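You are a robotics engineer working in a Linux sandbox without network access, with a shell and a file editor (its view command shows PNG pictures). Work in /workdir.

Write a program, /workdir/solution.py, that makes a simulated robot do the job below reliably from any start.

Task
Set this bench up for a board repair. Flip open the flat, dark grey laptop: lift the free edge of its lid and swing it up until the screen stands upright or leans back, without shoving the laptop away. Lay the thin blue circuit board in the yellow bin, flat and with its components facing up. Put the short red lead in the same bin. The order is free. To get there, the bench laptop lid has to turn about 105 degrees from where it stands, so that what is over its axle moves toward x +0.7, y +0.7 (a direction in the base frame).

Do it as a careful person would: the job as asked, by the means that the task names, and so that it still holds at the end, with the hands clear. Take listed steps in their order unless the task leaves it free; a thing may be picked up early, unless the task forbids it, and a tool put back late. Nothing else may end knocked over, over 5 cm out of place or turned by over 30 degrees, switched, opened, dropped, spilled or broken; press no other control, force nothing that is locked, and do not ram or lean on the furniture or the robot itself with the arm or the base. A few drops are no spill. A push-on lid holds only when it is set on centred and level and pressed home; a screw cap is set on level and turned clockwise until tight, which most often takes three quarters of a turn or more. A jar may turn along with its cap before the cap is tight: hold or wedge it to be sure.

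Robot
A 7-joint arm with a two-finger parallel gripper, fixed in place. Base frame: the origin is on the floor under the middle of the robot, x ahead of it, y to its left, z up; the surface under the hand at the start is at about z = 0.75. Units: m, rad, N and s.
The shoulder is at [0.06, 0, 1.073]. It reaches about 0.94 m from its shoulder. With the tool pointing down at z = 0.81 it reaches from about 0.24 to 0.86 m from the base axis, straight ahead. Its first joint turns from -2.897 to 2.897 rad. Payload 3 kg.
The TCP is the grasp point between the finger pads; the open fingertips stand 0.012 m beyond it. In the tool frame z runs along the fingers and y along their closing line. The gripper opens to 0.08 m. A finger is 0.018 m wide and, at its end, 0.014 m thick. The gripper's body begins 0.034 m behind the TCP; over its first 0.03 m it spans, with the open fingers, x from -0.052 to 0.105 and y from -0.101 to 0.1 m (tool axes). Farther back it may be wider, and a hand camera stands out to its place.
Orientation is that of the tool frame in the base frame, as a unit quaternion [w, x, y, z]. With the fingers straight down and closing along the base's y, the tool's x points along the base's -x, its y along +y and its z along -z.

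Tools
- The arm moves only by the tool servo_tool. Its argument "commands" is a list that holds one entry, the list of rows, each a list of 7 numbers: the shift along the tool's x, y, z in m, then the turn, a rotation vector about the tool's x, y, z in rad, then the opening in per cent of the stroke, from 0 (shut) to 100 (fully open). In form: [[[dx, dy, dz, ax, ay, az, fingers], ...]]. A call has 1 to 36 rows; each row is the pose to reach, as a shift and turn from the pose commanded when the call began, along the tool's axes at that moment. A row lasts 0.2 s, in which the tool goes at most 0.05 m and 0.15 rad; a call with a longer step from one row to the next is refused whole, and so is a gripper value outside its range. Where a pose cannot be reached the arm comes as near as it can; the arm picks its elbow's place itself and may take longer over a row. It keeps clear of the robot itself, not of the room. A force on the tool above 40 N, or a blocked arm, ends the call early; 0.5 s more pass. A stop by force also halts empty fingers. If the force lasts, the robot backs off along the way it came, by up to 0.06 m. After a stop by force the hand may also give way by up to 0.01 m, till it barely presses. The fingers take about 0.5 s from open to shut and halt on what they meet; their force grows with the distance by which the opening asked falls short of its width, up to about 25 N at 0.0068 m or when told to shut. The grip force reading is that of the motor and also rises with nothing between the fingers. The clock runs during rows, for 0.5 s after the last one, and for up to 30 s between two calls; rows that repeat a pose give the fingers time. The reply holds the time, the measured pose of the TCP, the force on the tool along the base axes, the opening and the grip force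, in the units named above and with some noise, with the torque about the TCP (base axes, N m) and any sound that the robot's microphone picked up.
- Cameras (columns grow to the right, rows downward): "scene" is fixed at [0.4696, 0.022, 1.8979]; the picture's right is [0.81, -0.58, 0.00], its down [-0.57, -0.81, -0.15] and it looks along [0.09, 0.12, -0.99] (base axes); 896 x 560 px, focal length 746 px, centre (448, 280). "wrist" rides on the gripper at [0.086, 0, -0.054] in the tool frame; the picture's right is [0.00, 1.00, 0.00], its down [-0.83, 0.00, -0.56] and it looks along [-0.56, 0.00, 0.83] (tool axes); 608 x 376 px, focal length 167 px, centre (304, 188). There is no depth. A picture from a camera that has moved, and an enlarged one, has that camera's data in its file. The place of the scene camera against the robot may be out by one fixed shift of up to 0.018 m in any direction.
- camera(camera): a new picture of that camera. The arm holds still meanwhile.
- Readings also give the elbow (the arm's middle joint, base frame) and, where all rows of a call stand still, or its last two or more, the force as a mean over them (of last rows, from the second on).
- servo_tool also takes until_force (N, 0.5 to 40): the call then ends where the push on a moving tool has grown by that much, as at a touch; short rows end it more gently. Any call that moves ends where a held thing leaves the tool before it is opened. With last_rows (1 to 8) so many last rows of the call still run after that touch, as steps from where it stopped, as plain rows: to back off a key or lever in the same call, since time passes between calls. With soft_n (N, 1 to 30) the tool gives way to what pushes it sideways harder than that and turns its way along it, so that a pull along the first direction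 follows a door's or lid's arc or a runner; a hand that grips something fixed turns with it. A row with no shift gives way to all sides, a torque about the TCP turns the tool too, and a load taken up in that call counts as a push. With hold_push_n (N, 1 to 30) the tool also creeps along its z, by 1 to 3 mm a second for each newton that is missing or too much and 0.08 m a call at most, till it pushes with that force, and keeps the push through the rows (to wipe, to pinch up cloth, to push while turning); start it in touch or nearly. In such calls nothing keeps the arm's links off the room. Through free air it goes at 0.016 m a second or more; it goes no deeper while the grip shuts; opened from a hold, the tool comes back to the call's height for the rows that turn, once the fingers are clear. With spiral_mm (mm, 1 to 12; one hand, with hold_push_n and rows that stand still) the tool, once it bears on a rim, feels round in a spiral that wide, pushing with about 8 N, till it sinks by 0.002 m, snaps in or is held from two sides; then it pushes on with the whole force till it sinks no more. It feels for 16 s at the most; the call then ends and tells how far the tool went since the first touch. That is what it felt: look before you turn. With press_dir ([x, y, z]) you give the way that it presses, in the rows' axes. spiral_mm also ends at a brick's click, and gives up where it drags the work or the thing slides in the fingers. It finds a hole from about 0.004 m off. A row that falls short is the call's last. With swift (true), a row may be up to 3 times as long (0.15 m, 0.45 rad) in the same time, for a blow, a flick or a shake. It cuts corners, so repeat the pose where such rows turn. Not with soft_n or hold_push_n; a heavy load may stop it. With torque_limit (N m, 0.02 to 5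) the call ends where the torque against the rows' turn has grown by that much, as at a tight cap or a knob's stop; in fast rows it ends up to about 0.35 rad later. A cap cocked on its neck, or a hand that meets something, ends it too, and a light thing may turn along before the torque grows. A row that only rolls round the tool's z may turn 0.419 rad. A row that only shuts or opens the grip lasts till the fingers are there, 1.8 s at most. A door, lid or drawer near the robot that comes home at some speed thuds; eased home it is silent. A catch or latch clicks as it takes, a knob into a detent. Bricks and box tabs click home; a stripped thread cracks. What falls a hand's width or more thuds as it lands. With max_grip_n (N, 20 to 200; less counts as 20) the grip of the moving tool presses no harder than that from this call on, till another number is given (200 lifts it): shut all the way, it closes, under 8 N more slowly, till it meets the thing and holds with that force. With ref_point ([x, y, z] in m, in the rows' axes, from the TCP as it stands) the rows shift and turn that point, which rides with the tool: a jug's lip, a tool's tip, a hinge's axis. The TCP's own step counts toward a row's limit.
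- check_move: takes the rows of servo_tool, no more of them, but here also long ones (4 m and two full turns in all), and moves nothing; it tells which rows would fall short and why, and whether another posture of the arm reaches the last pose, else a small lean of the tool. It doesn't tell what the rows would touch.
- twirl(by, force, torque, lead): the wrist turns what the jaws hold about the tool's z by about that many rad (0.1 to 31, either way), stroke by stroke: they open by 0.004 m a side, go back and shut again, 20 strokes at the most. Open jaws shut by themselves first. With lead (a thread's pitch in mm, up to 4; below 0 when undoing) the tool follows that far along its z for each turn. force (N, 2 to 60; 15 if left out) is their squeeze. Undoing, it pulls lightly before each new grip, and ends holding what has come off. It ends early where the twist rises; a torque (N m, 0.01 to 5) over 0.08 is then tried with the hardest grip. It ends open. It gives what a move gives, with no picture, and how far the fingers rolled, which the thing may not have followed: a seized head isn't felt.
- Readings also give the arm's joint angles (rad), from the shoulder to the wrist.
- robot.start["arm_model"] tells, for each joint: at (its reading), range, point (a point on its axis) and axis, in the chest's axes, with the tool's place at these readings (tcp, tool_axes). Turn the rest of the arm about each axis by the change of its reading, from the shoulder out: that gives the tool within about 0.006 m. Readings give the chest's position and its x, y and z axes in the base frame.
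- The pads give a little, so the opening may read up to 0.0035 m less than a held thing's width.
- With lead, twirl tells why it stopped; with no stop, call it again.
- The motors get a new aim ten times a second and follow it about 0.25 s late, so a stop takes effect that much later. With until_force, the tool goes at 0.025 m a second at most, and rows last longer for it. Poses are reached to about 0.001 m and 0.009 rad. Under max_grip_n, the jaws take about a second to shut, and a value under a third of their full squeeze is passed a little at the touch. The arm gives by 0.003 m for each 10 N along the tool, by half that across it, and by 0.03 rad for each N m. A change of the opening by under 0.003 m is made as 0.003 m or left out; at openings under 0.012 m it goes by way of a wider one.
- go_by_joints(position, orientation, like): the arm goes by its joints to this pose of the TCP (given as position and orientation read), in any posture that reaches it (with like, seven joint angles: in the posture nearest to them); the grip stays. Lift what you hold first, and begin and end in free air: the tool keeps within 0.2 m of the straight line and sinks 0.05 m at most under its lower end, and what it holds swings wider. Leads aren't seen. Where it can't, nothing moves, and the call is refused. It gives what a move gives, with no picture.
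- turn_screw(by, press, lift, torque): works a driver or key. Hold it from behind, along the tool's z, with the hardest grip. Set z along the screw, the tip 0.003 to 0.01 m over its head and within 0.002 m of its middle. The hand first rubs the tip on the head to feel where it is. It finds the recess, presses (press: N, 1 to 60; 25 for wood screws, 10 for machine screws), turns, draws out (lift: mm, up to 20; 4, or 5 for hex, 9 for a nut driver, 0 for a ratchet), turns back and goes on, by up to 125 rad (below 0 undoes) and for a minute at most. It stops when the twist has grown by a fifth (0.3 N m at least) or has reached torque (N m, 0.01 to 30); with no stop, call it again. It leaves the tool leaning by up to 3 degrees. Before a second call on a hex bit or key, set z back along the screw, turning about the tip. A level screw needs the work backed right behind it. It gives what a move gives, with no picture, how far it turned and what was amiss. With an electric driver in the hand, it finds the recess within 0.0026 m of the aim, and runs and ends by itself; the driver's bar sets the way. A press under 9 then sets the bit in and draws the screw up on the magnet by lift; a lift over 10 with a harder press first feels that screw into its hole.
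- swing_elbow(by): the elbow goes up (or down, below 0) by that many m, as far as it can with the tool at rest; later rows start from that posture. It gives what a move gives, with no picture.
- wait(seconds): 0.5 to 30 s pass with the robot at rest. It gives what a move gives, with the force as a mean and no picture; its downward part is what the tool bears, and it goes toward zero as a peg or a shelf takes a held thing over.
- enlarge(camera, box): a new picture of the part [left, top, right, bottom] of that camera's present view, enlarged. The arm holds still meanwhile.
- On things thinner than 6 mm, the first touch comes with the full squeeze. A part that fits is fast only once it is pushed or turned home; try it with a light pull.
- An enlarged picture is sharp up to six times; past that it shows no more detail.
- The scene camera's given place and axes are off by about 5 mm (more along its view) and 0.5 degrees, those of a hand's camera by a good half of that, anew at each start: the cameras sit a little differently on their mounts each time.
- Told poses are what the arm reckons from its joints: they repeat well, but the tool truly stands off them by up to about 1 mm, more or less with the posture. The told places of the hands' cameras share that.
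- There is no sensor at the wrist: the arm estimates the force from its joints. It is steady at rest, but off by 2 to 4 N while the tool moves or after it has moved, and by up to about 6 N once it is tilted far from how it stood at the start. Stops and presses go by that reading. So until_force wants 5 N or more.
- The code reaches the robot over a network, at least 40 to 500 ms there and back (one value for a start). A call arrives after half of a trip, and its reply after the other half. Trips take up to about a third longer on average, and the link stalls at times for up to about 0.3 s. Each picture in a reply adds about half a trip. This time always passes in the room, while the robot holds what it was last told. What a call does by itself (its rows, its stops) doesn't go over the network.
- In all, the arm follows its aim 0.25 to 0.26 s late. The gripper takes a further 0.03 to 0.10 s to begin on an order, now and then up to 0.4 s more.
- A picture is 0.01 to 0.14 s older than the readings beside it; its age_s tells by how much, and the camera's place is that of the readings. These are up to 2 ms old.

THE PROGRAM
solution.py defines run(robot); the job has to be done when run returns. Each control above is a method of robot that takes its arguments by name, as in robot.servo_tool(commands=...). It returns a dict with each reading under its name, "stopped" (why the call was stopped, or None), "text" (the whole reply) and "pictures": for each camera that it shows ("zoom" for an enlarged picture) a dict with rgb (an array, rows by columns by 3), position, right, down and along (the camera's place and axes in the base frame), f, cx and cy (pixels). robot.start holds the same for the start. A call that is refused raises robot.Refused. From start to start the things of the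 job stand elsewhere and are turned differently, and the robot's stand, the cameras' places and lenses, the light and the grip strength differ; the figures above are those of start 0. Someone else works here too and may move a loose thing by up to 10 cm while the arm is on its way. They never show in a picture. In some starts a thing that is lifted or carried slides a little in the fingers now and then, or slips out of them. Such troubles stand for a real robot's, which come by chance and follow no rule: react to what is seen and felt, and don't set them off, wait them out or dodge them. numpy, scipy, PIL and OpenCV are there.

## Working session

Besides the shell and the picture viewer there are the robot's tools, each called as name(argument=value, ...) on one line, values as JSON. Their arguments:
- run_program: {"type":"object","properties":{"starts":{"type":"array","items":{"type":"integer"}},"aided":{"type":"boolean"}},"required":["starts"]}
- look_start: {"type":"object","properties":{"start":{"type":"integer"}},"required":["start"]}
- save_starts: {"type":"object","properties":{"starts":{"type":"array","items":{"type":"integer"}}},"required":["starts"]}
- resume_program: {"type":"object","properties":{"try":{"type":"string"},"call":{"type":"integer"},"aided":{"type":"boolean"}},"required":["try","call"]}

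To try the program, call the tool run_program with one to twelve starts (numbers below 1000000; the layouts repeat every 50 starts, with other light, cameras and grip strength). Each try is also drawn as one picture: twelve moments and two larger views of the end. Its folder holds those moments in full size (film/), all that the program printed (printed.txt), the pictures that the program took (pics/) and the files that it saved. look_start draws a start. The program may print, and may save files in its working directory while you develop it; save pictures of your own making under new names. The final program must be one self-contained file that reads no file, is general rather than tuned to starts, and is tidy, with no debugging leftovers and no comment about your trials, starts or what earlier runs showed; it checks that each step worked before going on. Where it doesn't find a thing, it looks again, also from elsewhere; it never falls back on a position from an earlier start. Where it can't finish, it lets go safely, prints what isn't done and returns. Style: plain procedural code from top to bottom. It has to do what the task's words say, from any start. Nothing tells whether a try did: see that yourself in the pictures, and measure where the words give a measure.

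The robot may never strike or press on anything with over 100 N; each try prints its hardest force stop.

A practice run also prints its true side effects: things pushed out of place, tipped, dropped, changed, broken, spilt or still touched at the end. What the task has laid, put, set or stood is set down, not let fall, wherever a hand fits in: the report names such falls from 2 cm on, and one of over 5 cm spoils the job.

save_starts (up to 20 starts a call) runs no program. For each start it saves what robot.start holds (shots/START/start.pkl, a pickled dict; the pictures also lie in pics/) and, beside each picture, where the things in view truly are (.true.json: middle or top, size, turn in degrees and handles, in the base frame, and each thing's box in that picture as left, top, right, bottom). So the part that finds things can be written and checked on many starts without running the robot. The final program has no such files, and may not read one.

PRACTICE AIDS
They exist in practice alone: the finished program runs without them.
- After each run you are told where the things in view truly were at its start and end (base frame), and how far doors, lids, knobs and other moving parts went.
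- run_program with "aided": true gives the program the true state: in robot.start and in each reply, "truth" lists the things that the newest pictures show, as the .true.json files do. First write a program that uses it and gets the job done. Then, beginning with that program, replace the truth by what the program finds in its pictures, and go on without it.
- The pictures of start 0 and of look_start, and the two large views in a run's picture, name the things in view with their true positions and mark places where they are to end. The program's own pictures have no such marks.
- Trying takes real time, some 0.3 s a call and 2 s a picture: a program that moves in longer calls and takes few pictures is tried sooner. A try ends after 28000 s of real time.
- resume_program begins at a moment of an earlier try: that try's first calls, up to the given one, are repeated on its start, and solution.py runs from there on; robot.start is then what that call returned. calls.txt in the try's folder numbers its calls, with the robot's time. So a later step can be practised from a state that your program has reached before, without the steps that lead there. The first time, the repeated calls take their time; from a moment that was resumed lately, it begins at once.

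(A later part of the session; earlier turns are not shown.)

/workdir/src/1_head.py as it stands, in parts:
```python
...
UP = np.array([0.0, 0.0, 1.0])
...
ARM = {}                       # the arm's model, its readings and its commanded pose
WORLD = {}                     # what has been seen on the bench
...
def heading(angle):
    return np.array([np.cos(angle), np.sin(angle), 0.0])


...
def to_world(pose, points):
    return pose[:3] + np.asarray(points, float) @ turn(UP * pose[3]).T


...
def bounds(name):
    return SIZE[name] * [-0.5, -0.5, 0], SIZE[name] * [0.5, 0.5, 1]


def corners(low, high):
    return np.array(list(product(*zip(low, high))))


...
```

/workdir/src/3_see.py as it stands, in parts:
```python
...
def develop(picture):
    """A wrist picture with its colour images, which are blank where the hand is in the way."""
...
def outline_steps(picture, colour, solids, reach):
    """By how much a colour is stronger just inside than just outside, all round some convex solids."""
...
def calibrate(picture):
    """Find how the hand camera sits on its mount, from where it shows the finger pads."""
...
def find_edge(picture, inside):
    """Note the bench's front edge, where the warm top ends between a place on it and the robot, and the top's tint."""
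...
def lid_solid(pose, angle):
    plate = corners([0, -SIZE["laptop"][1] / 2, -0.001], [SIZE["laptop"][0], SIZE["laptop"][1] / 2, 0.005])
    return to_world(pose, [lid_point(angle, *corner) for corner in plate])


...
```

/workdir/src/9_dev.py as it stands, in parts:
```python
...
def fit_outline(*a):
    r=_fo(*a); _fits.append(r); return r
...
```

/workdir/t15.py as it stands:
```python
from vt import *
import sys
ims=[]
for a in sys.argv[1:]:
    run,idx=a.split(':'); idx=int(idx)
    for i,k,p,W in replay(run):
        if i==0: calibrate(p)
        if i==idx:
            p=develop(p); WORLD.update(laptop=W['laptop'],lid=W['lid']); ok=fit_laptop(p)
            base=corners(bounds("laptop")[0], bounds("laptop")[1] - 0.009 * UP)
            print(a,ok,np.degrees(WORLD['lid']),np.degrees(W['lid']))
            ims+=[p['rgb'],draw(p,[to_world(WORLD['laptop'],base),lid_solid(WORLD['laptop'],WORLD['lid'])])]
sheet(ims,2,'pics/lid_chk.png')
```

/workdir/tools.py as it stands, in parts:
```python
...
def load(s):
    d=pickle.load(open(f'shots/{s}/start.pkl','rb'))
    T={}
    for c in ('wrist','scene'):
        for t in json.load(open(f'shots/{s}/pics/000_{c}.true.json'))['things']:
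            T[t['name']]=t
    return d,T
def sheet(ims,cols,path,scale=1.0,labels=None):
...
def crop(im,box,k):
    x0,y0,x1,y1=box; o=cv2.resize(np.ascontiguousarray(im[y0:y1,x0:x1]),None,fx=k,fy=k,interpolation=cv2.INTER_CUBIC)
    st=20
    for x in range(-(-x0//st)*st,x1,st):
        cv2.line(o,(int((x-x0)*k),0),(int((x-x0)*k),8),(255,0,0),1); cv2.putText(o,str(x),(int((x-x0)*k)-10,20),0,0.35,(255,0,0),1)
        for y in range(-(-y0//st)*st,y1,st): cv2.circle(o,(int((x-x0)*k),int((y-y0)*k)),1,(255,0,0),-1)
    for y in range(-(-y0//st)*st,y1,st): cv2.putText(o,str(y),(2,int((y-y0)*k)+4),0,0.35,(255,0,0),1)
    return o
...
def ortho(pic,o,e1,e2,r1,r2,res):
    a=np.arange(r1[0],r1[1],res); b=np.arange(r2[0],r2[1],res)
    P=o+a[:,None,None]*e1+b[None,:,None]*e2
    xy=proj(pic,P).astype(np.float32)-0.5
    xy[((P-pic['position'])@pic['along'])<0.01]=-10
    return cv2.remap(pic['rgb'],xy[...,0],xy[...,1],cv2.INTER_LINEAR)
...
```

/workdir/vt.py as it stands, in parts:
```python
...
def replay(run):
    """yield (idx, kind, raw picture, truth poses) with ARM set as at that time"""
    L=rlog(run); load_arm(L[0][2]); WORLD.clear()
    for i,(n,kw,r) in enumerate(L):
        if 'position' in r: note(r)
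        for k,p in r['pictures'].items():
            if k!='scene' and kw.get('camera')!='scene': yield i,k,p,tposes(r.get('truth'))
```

```bash
cd /workdir && for s in 55 57 60 102; do echo == $s; grep -h -A1 "camera look<look_at<lay_in_bin" runs/017_start$s/trace.txt | cut -c1-120;  grep -h -E "camera look<look_at<measure|fit_laptop|plan_stance|stopped|<swing_lid" runs/017_start$s/trace.txt | sed -e 's/ q=\[[^]]*\]//' | cut -c1-175 | grep -v pick_up | head -$([ $s = 55 ] && echo 75 || echo 30); done
```

```text
== 55
24 camera look<look_at<lay_in_bin<stow cpu=11
   # locate bin False  share 0.72 z=0.22 (1.0s)
--
81 camera look<look_at<lay_in_bin<stow cpu=28
   # locate bin True err 2.0 0.3 1.3 share 0.82 z=0.22 (1.1s)
30 servo_tool servo<feel<lay_on_bench<stow cpu=15 t=54.4 p=[0.6109, 0.0981, 0.7683] F=[-0.1, -1.4, 2.1] op=0.007 [stopped: stopped in row 5: the force on the tool changed by a
93 camera look<look_at<measure_laptop<open_laptop cpu=32
   # fit_laptop True err 0.6 -3.7 -0.1 lid -1.4/-0.0 shares [(-1, 0.86), (34, 0.74), (40, 0.76), (100, 0.64)] at [0.3667 0.4405 0.75   0.7833] (0.5s)
   # plan_stance -1 [50. 10.] (0.0s)
97 servo_tool servo<feel<pry_lid<open_laptop cpu=33 t=163.6 p=[0.4122, 0.2558, 0.796] F=[-1.7, -0.1, 1.6] op=0.0794 [stopped: stopped in row 8: the force on the tool changed b
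99 servo_tool servo<feel<pry_lid<open_laptop cpu=33 t=168.7 p=[0.4062, 0.2611, 0.8051] F=[1.0, -2.2, -0.6] op=0.0799 [stopped: stopped in row 17: the force on the tool changed
103 camera look<look_at<measure_laptop<open_laptop cpu=33
   # fit_laptop True err 2.0 -4.9 -0.1 lid 6.5/8.2 shares [(6, 0.93), (6, 0.95), (40, 0.62), (6, 0.95)] at [0.367  0.4412 0.75   0.7771] (0.6s)
   # plan_stance -1 [50. 10.] (0.0s)
104 go_by_joints travel<swing_lid<swing_lid<open_laptop cpu=33 t=178.2 p=[0.4441, 0.2302, 0.8361] F=[-1.1, 0.3, 1.1] op=0.0797 dq=0.01 dp=0.0006
105 servo_tool servo<move<swing_lid<swing_lid cpu=33 t=179.2 p=[0.4178, 0.2539, 0.8177] F=[-0.7, -1.3, 0.3] op=0.0797
106 servo_tool servo<swing_lid<swing_lid<open_laptop cpu=33 t=180.8 p=[0.4038, 0.2675, 0.8177] F=[0.6, -4.3, -0.8] op=0.0797
107 servo_tool servo<swing_lid<swing_lid<open_laptop cpu=33 t=184.0 p=[0.4265, 0.2858, 0.9203] F=[-0.4, -3.4, -7.2] op=0.0799
108 servo_tool servo<move<unhook<swing_lid cpu=33 t=185.8 p=[0.451, 0.2534, 0.9624] F=[-1.3, -0.2, 1.0] op=0.0797
110 camera look<look_at<measure_laptop<open_laptop cpu=34
   # fit_laptop False err 2.7 -4.2 -0.1 lid 31.6/34.4 shares [(34, 0.79), (-6, 0.78), (7, 0.62), (44, 0.54)] at [0.367  0.4412 0.75   0.7771] (0.5s)
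112 camera look<look_at<measure_laptop<open_laptop cpu=34
   # fit_laptop False err 2.7 -4.2 -0.1 lid 31.6/34.4 shares [(-6, 0.8), (34, 0.74), (64, 0.69), (2, 0.65)] at [0.367  0.4412 0.75   0.7771] (0.5s)
   # fit_laptop True err 0.8 -2.7 0.0 lid -3.3/34.4 shares [(-3, 0.8), (64, 0.69), (34, 0.74), (42, 0.64)] at [0.3646 0.4409 0.75   0.7785] (0.5s)
   # plan_stance -1 [50. 10.] (0.0s)
116 servo_tool servo<feel<pry_lid<open_laptop cpu=36 t=200.1 p=[0.4087, 0.2554, 0.796] F=[-1.8, -0.7, 2.0] op=0.0794 [stopped: stopped in row 8: the force on the tool changed 
118 servo_tool servo<feel<pry_lid<open_laptop cpu=36 t=204.6 p=[0.4036, 0.2613, 0.805] F=[0.2, -0.8, 1.1] op=0.0797 [stopped: stopped in row 15: the force on the tool changed 
122 camera look<look_at<measure_laptop<open_laptop cpu=36
   # fit_laptop True err 1.7 -2.0 -0.4 lid 8.1/9.5 shares [(8, 0.91), (-6, 0.82), (8, 0.91), (29, 0.65)] at [0.3647 0.442  0.75   0.7714] (0.6s)
   # plan_stance -1 [50. 10.] (0.0s)
123 go_by_joints travel<swing_lid<swing_lid<open_laptop cpu=37 t=214.0 p=[0.4416, 0.2323, 0.8418] F=[-0.9, -0.4, 0.8] op=0.0797 dq=0.01 dp=0.0002
124 servo_tool servo<move<swing_lid<swing_lid cpu=37 t=215.2 p=[0.4142, 0.2552, 0.8207] F=[-0.1, -1.7, 0.7] op=0.0797
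125 servo_tool servo<swing_lid<swing_lid<open_laptop cpu=37 t=217.0 p=[0.3991, 0.2713, 0.8208] F=[-1.7, -1.4, 0.1] op=0.0797
126 servo_tool servo<swing_lid<swing_lid<open_laptop cpu=37 t=222.4 p=[0.4774, 0.3402, 0.9986] F=[-2.6, -3.5, -1.6] op=0.0799
127 servo_tool servo<move<unhook<swing_lid cpu=37 t=224.3 p=[0.4599, 0.2681, 0.9918] F=[0.3, -1.3, -0.1] op=0.0797
129 camera look<look_at<measure_laptop<open_laptop cpu=37
   # fit_laptop True err 2.1 -2.7 -0.1 lid 64.7/65.9 shares [(65, 0.91), (45, 0.69), (98, 0.62), (90, 0.64)] at [0.3623 0.4419 0.75   0.7616] (0.5s)
   # plan_stance -1 [50. 10.] (0.0s)
130 go_by_joints travel<swing_lid<swing_lid<open_laptop cpu=37 t=228.8 p=[0.518, 0.3024, 1.0018] F=[-1.5, -1.5, 0.0] op=0.0797 dq=0.01 dp=0.0003
131 servo_tool servo<move<swing_lid<swing_lid cpu=37 t=230.0 p=[0.48, 0.3142, 0.9922] F=[0.9, -1.0, -1.4] op=0.0797
132 servo_tool servo<swing_lid<swing_lid<open_laptop cpu=37 t=232.0 p=[0.4702, 0.3369, 0.9962] F=[-0.9, -0.9, -0.3] op=0.0797
133 servo_tool servo<swing_lid<swing_lid<open_laptop cpu=37 t=235.1 p=[0.5417, 0.4054, 1.0242] F=[-1.6, -2.9, -1.8] op=0.0799
134 servo_tool servo<move<unhook<swing_lid cpu=37 t=236.9 p=[0.5228, 0.3317, 1.0236] F=[0.3, -0.2, 0.2] op=0.0797
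136 camera look<look_at<measure_laptop<open_laptop cpu=38
   # fit_laptop True err 1.8 -1.5 -0.5 lid 90.5/92.2 shares [(91, 0.85), (120, 0.68), (47, 0.65), (102, 0.59)] at [0.3613 0.4426 0.75   0.7554] (0.6s)
   # plan_stance -1 [50. 10.] (0.0s)
137 go_by_joints travel<swing_lid<swing_lid<open_laptop cpu=38 t=242.0 p=[0.5818, 0.3637, 1.0242] F=[-0.1, -2.4, 0.0] op=0.0797 dq=0.01 dp=0.0003
138 servo_tool servo<move<swing_lid<swing_lid cpu=38 t=243.3 p=[0.5416, 0.3745, 1.0243] F=[-0.1, -0.2, 0.2] op=0.0797
139 servo_tool servo<swing_lid<swing_lid<open_laptop cpu=38 t=245.3 p=[0.5344, 0.3982, 1.0241] F=[0.0, -1.3, 0.6] op=0.0797
140 servo_tool servo<swing_lid<swing_lid<open_laptop cpu=38 t=247.4 p=[0.574, 0.4362, 1.0199] F=[-3.7, -2.9, -0.4] op=0.0797
141 servo_tool servo<move<unhook<swing_lid cpu=38 t=249.2 p=[0.5546, 0.3621, 1.0229] F=[-0.5, 1.0, -1.2] op=0.0797
143 camera look<look_at<measure_laptop<open_laptop cpu=38
   # fit_laptop True err 1.5 -3.5 -0.1 lid 96.8/105.0 shares [(97, 0.9), (105, 0.85), (113, 0.7), (44, 0.69)] at [0.3625 0.441  0.75   0.7631] (0.5s)
   # plan_stance -1 [50. 10.] (0.0s)
144 go_by_joints travel<swing_lid<swing_lid<open_laptop cpu=39 t=254.6 p=[0.6004, 0.3796, 1.0232] F=[-1.1, -2.2, 0.5] op=0.0797 dq=0.01 dp=0.0004
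145 servo_tool servo<move<swing_lid<swing_lid cpu=39 t=255.8 p=[0.5603, 0.3902, 1.0252] F=[-1.3, -0.8, -0.1] op=0.0797
146 servo_tool servo<swing_lid<swing_lid<open_laptop cpu=39 t=257.8 p=[0.5511, 0.4139, 1.0243] F=[0.7, -0.3, -0.4] op=0.0797
147 servo_tool servo<swing_lid<swing_lid<open_laptop cpu=39 t=259.5 p=[0.5745, 0.4356, 1.0198] F=[-0.6, -2.1, 1.8] op=0.0797
148 servo_tool servo<move<unhook<swing_lid cpu=39 t=261.3 p=[0.5563, 0.3625, 1.0234] F=[-0.4, -0.7, 0.2] op=0.0797
150 camera look<look_at<measure_laptop<open_laptop cpu=39
   # fit_laptop True err 2.2 -3.0 -0.2 lid 97.0/105.1 shares [(97, 0.9), (105, 0.89), (113, 0.7), (47, 0.68)] at [0.3626 0.4418 0.75   0.7611] (0.6s)
   # plan_stance -1 [50. 10.] (0.0s)
151 go_by_joints travel<swing_lid<swing_lid<open_laptop cpu=40 t=266.8 p=[0.6007, 0.3808, 1.0224] F=[-2.4, -1.1, -2.3] op=0.0797 dq=0.01 dp=0.0004
152 servo_tool servo<move<swing_lid<swing_lid cpu=40 t=268.0 p=[0.5609, 0.391, 1.0254] F=[-1.7, 0.9, -0.3] op=0.0797
153 servo_tool servo<swing_lid<swing_lid<open_laptop cpu=40 t=270.0 p=[0.5519, 0.4145, 1.0245] F=[-0.6, -2.6, -1.0] op=0.0797
154 servo_tool servo<swing_lid<swing_lid<open_laptop cpu=40 t=271.6 p=[0.5748, 0.4359, 1.0194] F=[-2.3, -2.8, -0.2] op=0.0799
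155 servo_tool servo<move<unhook<swing_lid cpu=40 t=273.4 p=[0.5558, 0.3624, 1.0233] F=[0.7, -0.1, -1.6] op=0.0797
157 camera look<look_at<measure_laptop<open_laptop cpu=40
   # fit_laptop True err 1.4 -3.0 -0.1 lid 97.7/105.2 shares [(98, 0.86), (98, 0.87), (92, 0.81), (113, 0.68)] at [0.3621 0.4413 0.75   0.7625] (0.6s)
   # plan_stance -1 [50. 10.] (0.0s)
158 go_by_joints travel<swing_lid<swing_lid<open_laptop cpu=40 t=278.9 p=[0.6021, 0.3825, 1.0226] F=[-1.7, -0.2, 1.2] op=0.0797 dq=0.00 dp=0.0003
159 servo_tool servo<move<swing_lid<swing_lid cpu=40 t=280.1 p=[0.5623, 0.3928, 1.0255] F=[-0.2, 0.2, 0.8] op=0.0797
160 servo_tool servo<swing_lid<swing_lid<open_laptop cpu=40 t=282.1 p=[0.5537, 0.4156, 1.0241] F=[1.1, -0.8, 0.8] op=0.0797
161 servo_tool servo<swing_lid<swing_lid<open_laptop cpu=41 t=283.6 p=[0.5751, 0.4364, 1.0207] F=[-2.2, -2.0, 1.0] op=0.0797
162 servo_tool servo<move<unhook<swing_lid cpu=41 t=285.4 p=[0.5562, 0.3627, 1.0225] F=[-0.6, -0.3, -0.8] op=0.0797
164 camera look<look_at<measure_laptop<open_laptop cpu=41
   # fit_laptop True err 1.6 -3.2 -0.0 lid 97.6/105.3 shares [(98, 0.9), (105, 0.86), (113, 0.71), (44, 0.67)] at [0.3623 0.4412 0.75   0.7636] (0.6s)
   # plan_stance -1 [50. 10.] (0.0s)
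165 go_by_joints travel<swing_lid<swing_lid<open_laptop cpu=41 t=290.9 p=[0.6016, 0.3824, 1.0222] F=[-0.8, -2.5, -0.4] op=0.0797 dq=0.06 dp=0.0007
166 servo_tool servo<move<swing_lid<swing_lid cpu=41 t=292.1 p=[0.5623, 0.3918, 1.0254] F=[0.7, -0.7, 1.5] op=0.0797
== 57
22 camera look<look_at<lay_in_bin<stow cpu=10
   # locate bin False  share 0.80 z=0.22 (1.0s)
--
53 camera look<look_at<lay_in_bin<stow cpu=21
   # locate bin True err 2.1 -0.2 0.2 share 0.90 z=0.22 (1.3s)
66 camera look<look_at<measure_laptop<open_laptop cpu=26
   # fit_laptop True err 1.6 -1.0 -0.1 lid -0.7/-0.0 shares [(-1, 0.99), (28, 0.71), (44, 0.62), (61, 0.51)] at [0.3016 0.4271 0.75   0.784 ] (0.6s)
   # plan_stance -1 [50. 10.] (0.0s)
70 servo_tool servo<feel<pry_lid<open_laptop cpu=27 t=122.2 p=[0.3478, 0.2396, 0.7959] F=[-2.1, 0.6, 1.8] op=0.0797 [stopped: stopped in row 8: the force on the tool changed b
72 servo_tool servo<feel<pry_lid<open_laptop cpu=27 t=127.5 p=[0.3421, 0.2459, 0.8055] F=[-1.7, -0.8, -2.2] op=0.08 [stopped: stopped in row 17: the force on the tool changed 
76 camera look<look_at<measure_laptop<open_laptop cpu=27
   # fit_laptop True err 1.5 -0.5 -0.4 lid 8.8/9.5 shares [(9, 0.97), (43, 0.59), (59, 0.49), (91, 0.53)] at [0.3011 0.4274 0.75   0.7783] (0.6s)
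   # plan_stance -1 [50. 10.] (0.0s)
77 go_by_joints travel<swing_lid<swing_lid<open_laptop cpu=28 t=137.2 p=[0.3801, 0.2189, 0.8439] F=[-2.0, 0.1, 0.9] op=0.08 dq=0.03 dp=0.0004
78 servo_tool servo<move<swing_lid<swing_lid cpu=28 t=138.5 p=[0.3529, 0.2411, 0.8227] F=[-2.0, -1.0, 0.0] op=0.08
79 servo_tool servo<swing_lid<swing_lid<open_laptop cpu=28 t=140.3 p=[0.3368, 0.2581, 0.8224] F=[-0.6, -1.1, -0.7] op=0.08
80 servo_tool servo<swing_lid<swing_lid<open_laptop cpu=28 t=143.4 p=[0.3562, 0.2744, 0.9183] F=[-4.3, -3.6, -4.8] op=0.08
81 servo_tool servo<move<unhook<swing_lid cpu=28 t=145.2 p=[0.3808, 0.2412, 0.9603] F=[-2.1, -0.2, -1.6] op=0.08
83 camera look<look_at<measure_laptop<open_laptop cpu=28
   # fit_laptop True err 1.8 -1.3 0.0 lid 34.9/35.1 shares [(35, 0.88), (-4, 0.83), (8, 0.76), (43, 0.58)] at [0.3019 0.4271 0.75   0.7861] (0.5s)
   # plan_stance -1 [50. 10.] (0.0s)
84 go_by_joints travel<swing_lid<swing_lid<open_laptop cpu=28 t=149.9 p=[0.4062, 0.2395, 0.9308] F=[-0.4, -1.6, 0.9] op=0.08 dq=0.04 dp=0.0007
85 servo_tool servo<move<swing_lid<swing_lid cpu=28 t=151.1 p=[0.3714, 0.2556, 0.9129] F=[-1.8, -0.7, -1.3] op=0.08
86 servo_tool servo<swing_lid<swing_lid<open_laptop cpu=28 t=153.0 p=[0.3564, 0.2728, 0.9152] F=[-0.3, -1.8, -0.7] op=0.08
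87 servo_tool servo<swing_lid<swing_lid<open_laptop cpu=28 t=156.3 p=[0.4151, 0.3273, 0.9985] F=[-3.0, -5.3, -5.5] op=0.08
88 servo_tool servo<move<unhook<swing_lid cpu=28 t=158.2 p=[0.3992, 0.2543, 0.992] F=[-2.0, -1.1, -1.3] op=0.08
90 camera look<look_at<measure_laptop<open_laptop cpu=28
   # fit_laptop True err 2.2 -0.5 -0.3 lid 64.4/65.4 shares [(64, 0.94), (-4, 0.74), (126, 0.66), (98, 0.66)] at [0.3016 0.4279 0.75   0.7794] (0.5s)
   # plan_stance -1 [50. 10.] (0.0s)
91 go_by_joints travel<swing_lid<swing_lid<open_laptop cpu=29 t=163.0 p=[0.4594, 0.2913, 1.0013] F=[-2.4, 0.9, -1.3] op=0.08 dq=0.02 dp=0.0005
92 servo_tool servo<move<swing_lid<swing_lid cpu=29 t=164.3 p=[0.4211, 0.3017, 0.9921] F=[-0.8, -0.9, -1.0] op=0.08
93 servo_tool servo<swing_lid<swing_lid<open_laptop cpu=29 t=166.3 p=[0.4107, 0.3246, 0.9959] F=[-0.9, -1.2, -1.5] op=0.08
94 servo_tool servo<swing_lid<swing_lid<open_laptop cpu=29 t=169.4 p=[0.4817, 0.3943, 1.024] F=[-2.8, -2.7, -3.7] op=0.08
95 servo_tool servo<move<unhook<swing_lid cpu=29 t=171.2 p=[0.4632, 0.3206, 1.0236] F=[-0.4, 1.4, -1.7] op=0.08
97 camera look<look_at<measure_laptop<open_laptop cpu=29
== 60
22 camera look<look_at<lay_in_bin<stow cpu=10
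   # locate bin False  share 0.69 z=0.22 (1.1s)
--
54 camera look<look_at<lay_in_bin<stow cpu=21
   # locate bin True err 2.8 0.7 0.3 share 0.84 z=0.22 (1.3s)
67 camera look<look_at<measure_laptop<open_laptop cpu=26
   # fit_laptop True err 2.0 0.7 -0.2 lid -0.7/-0.0 shares [(-1, 0.83), (44, 0.67), (90, 0.58), (95, 0.57)] at [0.3546 0.4116 0.75   0.7822] (0.6s)
   # plan_stance -1 [50. 10.] (0.0s)
71 servo_tool servo<feel<pry_lid<open_laptop cpu=27 t=117.3 p=[0.4012, 0.2233, 0.7958] F=[0.8, -2.0, 2.0] op=0.0798 [stopped: stopped in row 8: the force on the tool changed b
73 servo_tool servo<feel<pry_lid<open_laptop cpu=27 t=122.4 p=[0.3957, 0.2291, 0.8053] F=[1.1, -3.1, -0.5] op=0.0802 [stopped: stopped in row 18: the force on the tool changed
77 camera look<look_at<measure_laptop<open_laptop cpu=27
   # fit_laptop True err 2.0 1.2 -0.4 lid 9.3/9.8 shares [(9, 0.96), (44, 0.62), (129, 0.49), (89, 0.52)] at [0.3543 0.4119 0.75   0.7789] (0.6s)
   # plan_stance -1 [50. 10.] (0.0s)
78 go_by_joints travel<swing_lid<swing_lid<open_laptop cpu=27 t=131.8 p=[0.4336, 0.2035, 0.8461] F=[0.9, -1.4, 0.9] op=0.0798 dq=0.01 dp=0.0003
79 servo_tool servo<move<swing_lid<swing_lid cpu=27 t=132.9 p=[0.4066, 0.2263, 0.8247] F=[1.9, -1.5, 0.4] op=0.0798
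80 servo_tool servo<swing_lid<swing_lid<open_laptop cpu=27 t=134.7 p=[0.39, 0.2422, 0.8244] F=[2.5, -3.5, 2.0] op=0.0798
81 servo_tool servo<swing_lid<swing_lid<open_laptop cpu=27 t=137.4 p=[0.4089, 0.2588, 0.9184] F=[-0.4, -1.7, -4.0] op=0.0802
82 servo_tool servo<move<unhook<swing_lid cpu=27 t=139.2 p=[0.4339, 0.2261, 0.9595] F=[0.0, -0.2, 0.6] op=0.0798
84 camera look<look_at<measure_laptop<open_laptop cpu=28
   # fit_laptop True err 1.6 -0.7 0.4 lid 35.4/35.4 shares [(35, 0.82), (-5, 0.82), (2, 0.66), (44, 0.57)] at [0.3548 0.4109 0.75   0.7845] (0.5s)
   # plan_stance -1 [50. 10.] (0.0s)
85 go_by_joints travel<swing_lid<swing_lid<open_laptop cpu=28 t=143.5 p=[0.4586, 0.2238, 0.9328] F=[1.3, -1.5, 0.9] op=0.0798 dq=0.04 dp=0.0005
86 servo_tool servo<move<swing_lid<swing_lid cpu=28 t=144.7 p=[0.4249, 0.239, 0.9144] F=[2.4, -0.7, 1.5] op=0.0798
87 servo_tool servo<swing_lid<swing_lid<open_laptop cpu=28 t=146.5 p=[0.4107, 0.2572, 0.9172] F=[1.0, -3.1, 1.3] op=0.0798
88 servo_tool servo<swing_lid<swing_lid<open_laptop cpu=28 t=149.7 p=[0.4683, 0.311, 0.9986] F=[1.1, -4.6, -2.4] op=0.0802
89 servo_tool servo<move<unhook<swing_lid cpu=28 t=151.4 p=[0.4521, 0.2379, 0.9917] F=[1.8, -0.5, 1.1] op=0.0798
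91 camera look<look_at<measure_laptop<open_laptop cpu=28
   # fit_laptop True err 2.1 -0.2 -0.1 lid 65.2/65.7 shares [(65, 0.95), (130, 0.68), (-4, 0.85), (94, 0.66)] at [0.3538 0.4116 0.75   0.7763] (0.6s)
   # plan_stance -1 [50. 10.] (0.0s)
92 go_by_joints travel<swing_lid<swing_lid<open_laptop cpu=29 t=155.8 p=[0.5136, 0.2759, 1.0027] F=[-0.2, 0.7, 2.7] op=0.0798 dq=0.04 dp=0.0007
93 servo_tool servo<move<swing_lid<swing_lid cpu=29 t=157.0 p=[0.4737, 0.2871, 0.9933] F=[1.4, -3.0, 1.6] op=0.0798
94 servo_tool servo<swing_lid<swing_lid<open_laptop cpu=29 t=158.9 p=[0.464, 0.3091, 0.997] F=[0.9, -2.9, 0.6] op=0.0798
95 servo_tool servo<swing_lid<swing_lid<open_laptop cpu=29 t=161.9 p=[0.5336, 0.3771, 1.0235] F=[1.4, -2.2, 1.4] op=0.0798
96 servo_tool servo<move<unhook<swing_lid cpu=29 t=163.7 p=[0.5156, 0.3031, 1.0243] F=[1.3, -1.3, 0.1] op=0.0798
98 camera look<look_at<measure_laptop<open_laptop cpu=29
== 102
21 camera look<look_at<lay_in_bin<stow cpu=10
   # locate bin False  share 0.48 z=0.22 (1.0s)
--
72 camera look<look_at<lay_in_bin<stow cpu=23
   # locate bin False  share 0.68 z=0.22 (1.2s)
52 servo_tool servo<feel<lay_on_bench<stow cpu=19 t=93.0 p=[0.5824, -0.4319, 0.7656] F=[1.2, 0.4, -0.5] op=0.0092 [stopped: stopped in row 7: the force on the tool changed by 
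86 camera look<look_at<measure_laptop<open_laptop cpu=29
   # fit_laptop False err -1.9 -3.1 0.3 lid 0.0/-0.0 shares [(-1, 0.76), (41, 0.73), (60, 0.7), (27, 0.69)] at [0.6221 0.0369 0.75   0.0056] (0.5s)
   # fit_laptop False err -0.8 -1.8 0.4 lid 0.0/-0.0 shares [(-1, 0.76), (40, 0.74), (60, 0.7), (29, 0.69)] at [0.6232 0.0382 0.75   0.0066] (0.5s)
88 camera look<look_at<measure_laptop<open_laptop cpu=30
   # fit_laptop True err 2.2 -0.2 0.2 lid -0.1/-0.0 shares [(0, 0.98), (42, 0.67), (35, 0.68), (23, 0.69)] at [0.6262 0.0398 0.75   0.0031] (0.5s)
   # plan_stance -1 [50. 30.] (0.7s)
92 servo_tool servo<feel<pry_lid<open_laptop cpu=32 t=166.2 p=[0.5263, -0.1254, 0.796] F=[0.7, 0.3, 1.6] op=0.0796 [stopped: stopped in row 6: the force on the tool changed by
94 servo_tool servo<feel<pry_lid<open_laptop cpu=32 t=171.6 p=[0.5262, -0.1182, 0.8053] F=[2.9, -1.9, -1.2] op=0.0798 [stopped: stopped in row 18: the force on the tool change
98 camera look<look_at<measure_laptop<open_laptop cpu=32
   # fit_laptop True err -0.8 -0.8 -0.1 lid 6.1/7.0 shares [(6, 0.92), (40, 0.66), (27, 0.65), (60, 0.57)] at [ 0.6222  0.0392  0.75   -0.0022] (0.6s)
   # plan_stance -1 [40. 40.] (0.2s)
99 go_by_joints travel<swing_lid<swing_lid<open_laptop cpu=33 t=181.6 p=[0.5283, -0.1638, 0.8343] F=[2.1, -0.6, 1.3] op=0.0796 dq=0.03 dp=0.0008
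100 servo_tool servo<move<swing_lid<swing_lid cpu=33 t=182.7 p=[0.5258, -0.1295, 0.8177] F=[3.5, -0.8, 0.2] op=0.0796
101 servo_tool servo<swing_lid<swing_lid<open_laptop cpu=33 t=184.4 p=[0.5259, -0.1112, 0.8171] F=[3.3, -1.4, -0.3] op=0.0796
102 servo_tool servo<swing_lid<swing_lid<open_laptop cpu=33 t=187.8 p=[0.5548, -0.111, 0.9183] F=[1.8, -3.8, -5.9] op=0.08
103 servo_tool servo<move<unhook<swing_lid cpu=33 t=189.7 p=[0.5498, -0.1506, 0.9598] F=[3.5, -0.1, -0.7] op=0.0796
105 camera look<look_at<measure_laptop<open_laptop cpu=33
   # fit_laptop False err 0.2 -2.0 0.4 lid 31.4/34.5 shares [(-6, 0.78), (34, 0.76), (2, 0.64), (60, 0.66)] at [ 0.6222  0.0392  0.75   -0.0022] (0.5s)
107 camera look<look_at<measure_laptop<open_laptop cpu=34
   # fit_laptop False err 0.2 -2.0 0.4 lid 31.4/34.5 shares [(-6, 0.79), (34, 0.73), (61, 0.68), (43, 0.64)] at [ 0.6222  0.0392  0.75   -0.0022] (0.5s)
   # fit_laptop False err 2.2 11.8 0.0 lid 31.4/34.5 shares [(-6, 0.79), (34, 0.73), (61, 0.68), (43, 0.64)] at [ 0.6243  0.0529  0.75   -0.0095] (0.5s)
109 camera look<look_at<measure_laptop<open_laptop cpu=35
   # fit_laptop False err 2.2 11.8 0.0 lid 31.4/34.5 shares [(-1, 0.66), (34, 0.69), (-1, 0.66), (42, 0.57)] at [ 0.6243  0.0529  0.75   -0.0095] (0.5s)
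111 camera look<look_at<measure_laptop<open_laptop cpu=36
   # fit_laptop False err 2.2 11.8 0.0 lid 31.4/34.5 shares [(34, 0.74), (40, 0.61), (60, 0.68), (-1, 0.72)] at [ 0.6243  0.0529  0.75   -0.0095] (0.5s)
113 camera look<look_at<measure_laptop<open_laptop cpu=37
   # fit_laptop False err 2.2 11.8 0.0 lid 31.4/34.5 shares [(-6, 0.79), (35, 0.73), (61, 0.66), (43, 0.62)] at [ 0.6243  0.0529  0.75   -0.0095] (0.5s)
   # fit_laptop False err 1.9 12.9 0.2 lid 31.4/34.5 shares [(-6, 0.79), (35, 0.73), (61, 0.66), (43, 0.61)] at [ 0.624   0.054   0.75   -0.0058] (0.5s)
115 camera look<look_at<measure_laptop<open_laptop cpu=38
```

```bash
cd /workdir && python3 t15.py 017_start55:110 017_start55:112 017_start102:105 017_start55:143
```

```text
017_start55:110 False 34.4 34.4
017_start55:112 True -3.3390540828680866 34.4
017_start102:105 False 34.5 34.5
017_start55:143 True 97.16829960271652 105.00000000000001
```

View /workdir/pics/lid_chk.png

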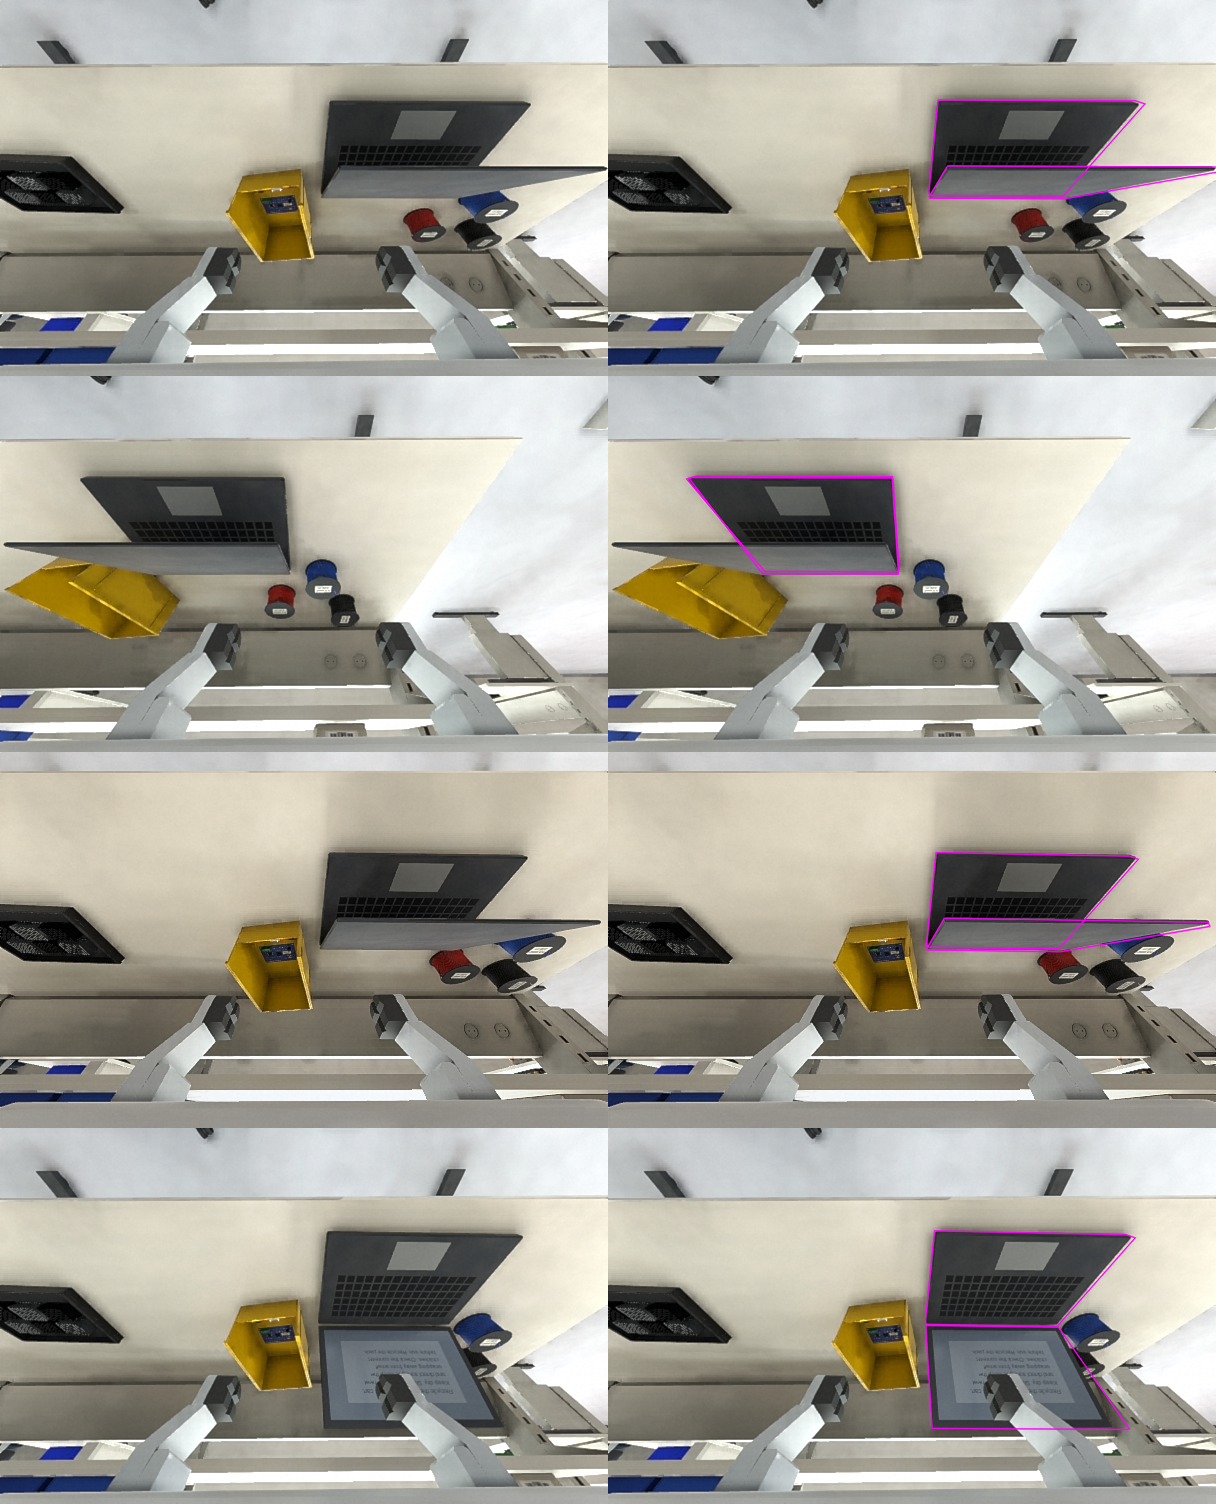

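```bash
cd /workdir && cat > mklid.py <<'E'
from vt import *
import re,glob
D=[]
for f in sorted(glob.glob('runs/0*/trace.txt')):
    run=f.split('/')[1]
    if int(run[:3])<11: continue
    idx=[int(l.split()[0]) for l in open(f) if re.match(r'\d+ camera look<look_at<measure_laptop',l)]
    if not idx: continue
    seen=set()
    for i,k,p,W in replay(run):
        if i==0: calibrate(p); WORLD['lid']=0
        if i in (1,3) and 'bin' in W: find_edge(develop(p),W['bin'])
        if i in idx and 'laptop' in W:
            key=(round(np.degrees(W['lid'])/3),tuple((ARM['place']*10).round()))
            if key in seen: continue
            seen.add(key); q=develop(p); D.append((f'{run}:{i}',{k:v for k,v in q.items() if k not in ('yellow','blue','cool','green','red')},W))
pickle.dump(D,open('/tmp/lid.pkl','wb')); print(len(D),sorted(round(np.degrees(d[2]['lid'])) for d in D))
E
python3 mklid.py; python3 - <<'E'
from vt import *
D=pickle.load(open('/tmp/lid.pkl','rb')); ims=[]
for n,p,W in D:
    if n in('017_start55:110','017_start57:90','014_start6:112','017_start55:112'):
        b=W['laptop']; ims.append(crop(ortho(p,b[:3]+0.018*UP,heading(b[3]),heading(b[3]+np.pi/2),(-0.14,0.14),(-0.2,0.2),0.001),(0,0,400,280),2))
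sheet(ims,2,'pics/base.png')
E
```

```text
123 [0, 0, 0, 0, 0, 0, 0, 0, 0, 0, 0, 0, 0, 0, 0, 0, 0, 0, 0, 0, 0, 0, 0, 0, 0, 0, 0, 0, 0, 0, 0, 0, 0, 7, 8, 9, 9, 9, 9, 9, 9, 9, 10, 10, 10, 10, 10, 10, 10, 10, 10, 10, 10, 10, 10, 10, 10, 10, 10, 10, 10, 10, 10, 10, 34, 34, 34, 34, 34, 34, 34, 34, 35, 35, 65, 66, 66, 92, 92, 92, 104, 104, 104, 104, 104, 104, 104, 105, 105, 105, 105, 105, 105, 105, 105, 105, 105, 105, 105, 105, 105, 105, 105, 105, 105, 105, 105, 105, 105, 105, 105, 105, 105, 106, 106, 106, 106, 106, 106, 106, 106, 106, 106]
```

View /workdir/pics/base.png

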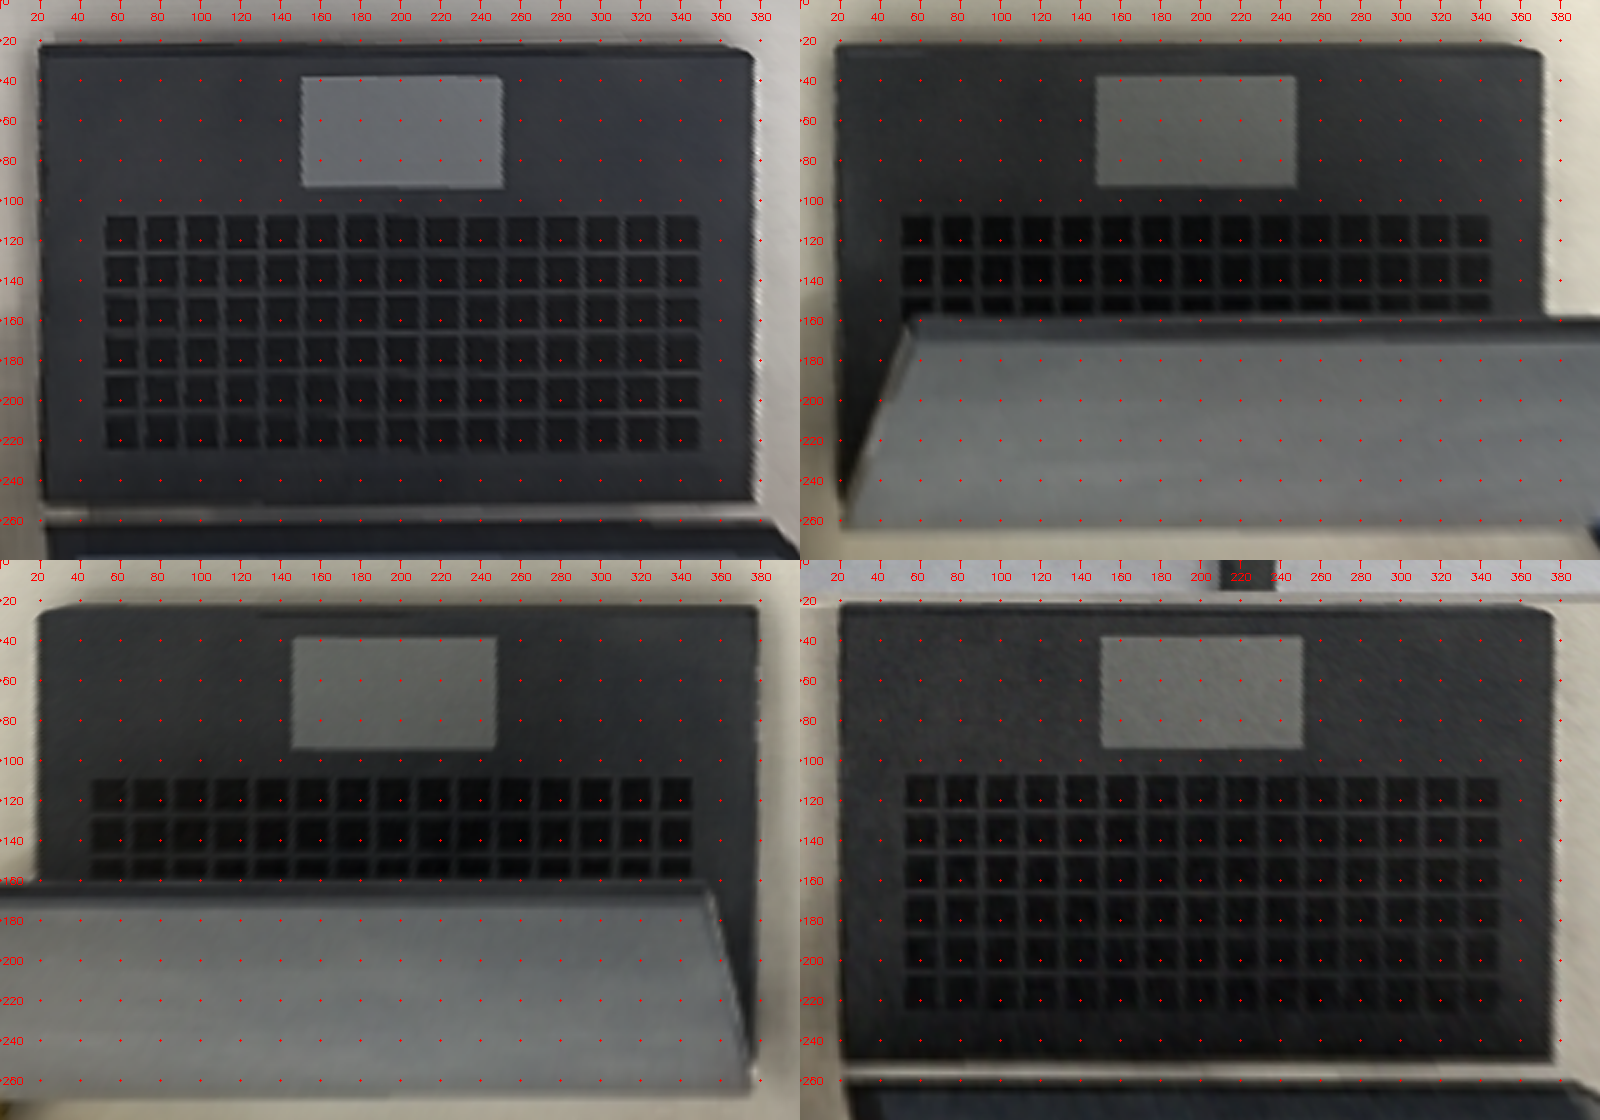

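```bash
cd /workdir && cat > t17.py <<'E'
from vt import *
import sys
D=pickle.load(open('/tmp/lid.pkl','rb')); rng=np.random.default_rng(0); K=float(sys.argv[1]); R=[]
PAD=corners([-0.102,-0.05,0.018],[-0.047,0.05,0.0181])
for n,p,W in D:
    p['slate']=p['dark']-K*p['warm']
    pose=W['laptop']+rng.normal(0,1,4)*[0.002,0.002,0,0.01]; base=corners(bounds("laptop")[0], bounds("laptop")[1] - 0.009 * UP)
    def solids_of(numbers):
        moved = pose + np.insert(numbers[:3], 2, 0)
        return [to_world(moved, base), lid_solid(moved, numbers[3])]
    pad=np.mean(outline_steps(p,'dark',[to_world(pose,PAD)],6)<-0.1)
    guesses = np.outer(np.radians(np.arange(15, 126, 1.5) if pad>0.7 else np.arange(0,27,1.5)), [0, 0, 0, 1])
    scores = np.array([np.tanh(4 * outline_steps(p, "slate", solids_of(guess), 5)).mean() for guess in guesses])
    peaks = [i for i in np.argsort(-scores) if scores[i] == scores[max(0, i - 2):i + 3].max()]
    fits = [fit_outline(p, "slate", solids_of, guesses[i], [0.012, 0.012, 0.06, 0.04]) for i in peaks[:4]]
    t=np.degrees(W['lid']); F=[(max(0,np.degrees(f[0][3])),f[1],np.tanh(4*outline_steps(p,'slate',solids_of(f[0]),2)).mean()) for f in fits]
    g=[f for f in F if abs(f[0]-t)<3]; b=[f for f in F if abs(f[0]-t)>=3]
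    m=lambda L,i: max([f[i] for f in L],default=0)
    R.append((t,pad,m(g,1),m(b,1),m(g,1)-m(b,1),m(g,2),m(b,2),m(g,2)-m(b,2)))
    if R[-1][4]<0.04 or R[-1][2]<0.8: print(n,t,np.round(F,2).tolist())
R=np.array(R)
for lo,hi in((-1,2),(2,20),(20,50),(50,100),(100,120)):
    r=R[(R[:,0]>lo)&(R[:,0]<=hi)]; print(K,lo,hi,len(r),'min',r.min(0)[1:].round(2),'max',r.max(0)[1:].round(2))
E
python3 t17.py 0 > /tmp/a.txt & python3 t17.py 2 ; wait; cat /tmp/a.txt;  python3 t17.py 4
```

```text
011_start5:70 106.0 [[106.14, 0.94, 0.87], [97.08, 0.92, 0.86], [92.68, 0.87, 0.77], [112.59, 0.85, 0.77]]
014_start12:93 105.5 [[95.22, 0.92, 0.83], [106.48, 0.94, 0.74], [91.74, 0.87, 0.76], [113.61, 0.83, 0.66]]
015_start18:74 104.8 [[105.59, 0.93, 0.73], [97.76, 0.93, 0.78], [114.15, 0.79, 0.67], [50.28, 0.58, 0.48]]
017_start102:105 34.5 [[34.15, 0.91, 0.79], [39.65, 0.79, 0.67], [0.0, 0.91, 0.84], [23.51, 0.72, 0.59]]
017_start55:110 34.4 [[34.1, 0.93, 0.79], [0.0, 0.9, 0.81], [47.09, 0.57, 0.45], [99.42, 0.57, 0.45]]
017_start55:143 105.00000000000001 [[105.23, 0.87, 0.74], [96.47, 0.9, 0.75], [112.94, 0.74, 0.63], [47.03, 0.68, 0.56]]
2.0 -1 2 33 min [0.   0.94 0.   0.2  0.85 0.   0.28] max [0.33 1.   0.78 1.   0.99 0.64 0.99]
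2.0 2 20 31 min [0.33 0.94 0.   0.12 0.87 0.   0.09] max [0.4  0.99 0.86 0.99 0.98 0.83 0.98]
2.0 20 50 10 min [ 0.94  0.89  0.68  0.    0.79  0.65 -0.05] max [0.99 0.99 0.94 0.21 0.98 0.92 0.27]
2.0 50 100 6 min [0.97 0.87 0.64 0.16 0.74 0.55 0.18] max [0.98 0.97 0.81 0.26 0.92 0.73 0.25]
2.0 100 120 43 min [ 0.94  0.87  0.66 -0.03  0.73  0.53 -0.09] max [0.99 0.99 0.93 0.34 0.98 0.86 0.39]
011_start5:70 106.0 [[97.48, 0.92, 0.84], [106.18, 0.94, 0.82], [112.69, 0.85, 0.71], [48.4, 0.7, 0.57]]
011_start7:70 105.9 [[105.72, 0.94, 0.78], [96.93, 0.9, 0.8], [96.93, 0.9, 0.8], [113.56, 0.85, 0.63]]
014_start12:93 105.5 [[95.3, 0.92, 0.79], [91.44, 0.9, 0.71], [106.48, 0.93, 0.68], [114.12, 0.84, 0.61]]
014_start4:77 -0.0 [[0.0, 0.8, 0.96]]
015_start13:77 105.5 [[105.01, 0.93, 0.82], [100.26, 0.9, 0.8], [113.59, 0.81, 0.68], [48.32, 0.69, 0.58]]
015_start18:74 104.8 [[98.05, 0.93, 0.75], [105.57, 0.93, 0.68], [114.3, 0.83, 0.64], [48.25, 0.63, 0.5]]
015_start19:113 105.00000000000001 [[99.57, 0.89, 0.84], [100.02, 0.89, 0.84], [93.75, 0.89, 0.73], [111.58, 0.86, 0.75]]
017_start102:86 -0.0 [[0.0, 0.76, 0.92], [27.15, 0.69, 0.55]]
017_start102:105 34.5 [[34.26, 0.76, 0.71], [60.05, 0.66, 0.61], [40.03, 0.62, 0.57], [0.0, 0.78, 0.79]]
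017_start102:107 34.5 [[60.58, 0.68, 0.59], [34.43, 0.73, 0.75], [42.65, 0.64, 0.62], [10.03, 0.6, 0.66]]
017_start102:109 34.5 [[60.45, 0.7, 0.64], [41.73, 0.56, 0.56], [34.3, 0.69, 0.69], [54.08, 0.56, 0.51]]
017_start102:111 34.5 [[34.21, 0.74, 0.71], [60.43, 0.69, 0.58], [40.34, 0.62, 0.6], [5.55, 0.64, 0.67]]
017_start102:113 34.5 [[34.5, 0.73, 0.76], [61.3, 0.66, 0.59], [43.05, 0.61, 0.62], [16.26, 0.58, 0.62]]
017_start102:121 34.5 [[60.54, 0.7, 0.62], [40.28, 0.59, 0.57], [34.35, 0.7, 0.68], [54.46, 0.58, 0.5]]
017_start55:110 34.4 [[34.1, 0.79, 0.76], [0.0, 0.74, 0.76], [47.14, 0.53, 0.41], [94.22, 0.56, 0.43]]
017_start55:112 34.4 [[63.66, 0.69, 0.62], [34.45, 0.74, 0.78], [15.05, 0.6, 0.64], [42.5, 0.64, 0.62]]
017_start55:143 105.00000000000001 [[96.83, 0.9, 0.7], [105.26, 0.85, 0.67], [96.76, 0.9, 0.7], [113.64, 0.66, 0.56]]
017_start55:150 105.10000000000001 [[97.05, 0.9, 0.7], [104.46, 0.89, 0.68], [47.09, 0.68, 0.52], [56.17, 0.59, 0.46]]
017_start57:104 105.2 [[97.9, 0.93, 0.86], [104.99, 0.96, 0.91], [47.99, 0.65, 0.59], [60.57, 0.64, 0.57]]
0.0 -1 2 33 min [0.   0.76 0.   0.05 0.78 0.   0.18] max [0.33 1.   0.75 1.   0.98 0.63 0.98]
0.0 2 20 31 min [0.33 0.91 0.   0.07 0.83 0.   0.05] max [0.4  0.99 0.86 0.99 0.97 0.84 0.97]
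0.0 20 50 10 min [ 0.94  0.69  0.61 -0.03  0.68  0.62 -0.08] max [0.99 0.88 0.78 0.22 0.97 0.79 0.25]
0.0 50 100 6 min [0.97 0.85 0.66 0.17 0.69 0.55 0.14] max [0.98 0.97 0.77 0.28 0.9  0.7  0.27]
0.0 100 120 43 min [ 0.94  0.    0.65 -0.89  0.    0.54 -0.84] max [0.99 0.98 0.93 0.3  0.94 0.86 0.31]
014_start12:93 105.5 [[106.62, 0.94, 0.77], [95.39, 0.92, 0.85], [114.72, 0.84, 0.69], [80.83, 0.68, 0.58]]
017_start55:143 105.00000000000001 [[105.05, 0.89, 0.77], [112.91, 0.74, 0.66], [96.17, 0.9, 0.77], [46.93, 0.68, 0.59]]
4.0 -1 2 33 min [0.   0.96 0.   0.19 0.9  0.   0.27] max [0.33 1.   0.8  1.   0.99 0.7  0.99]
4.0 2 20 31 min [0.33 0.95 0.   0.14 0.88 0.   0.12] max [0.4  0.99 0.83 0.99 0.99 0.8  0.99]
4.0 20 50 10 min [0.94 0.93 0.78 0.1  0.8  0.69 0.08] max [0.99 0.99 0.83 0.21 0.98 0.75 0.27]
4.0 50 100 6 min [0.97 0.86 0.67 0.12 0.76 0.58 0.17] max [0.98 0.97 0.85 0.25 0.93 0.76 0.24]
4.0 100 120 43 min [ 0.94  0.89  0.66 -0.01  0.76  0.56 -0.08] max [0.99 0.99 0.92 0.33 0.99 0.85 0.38]
```

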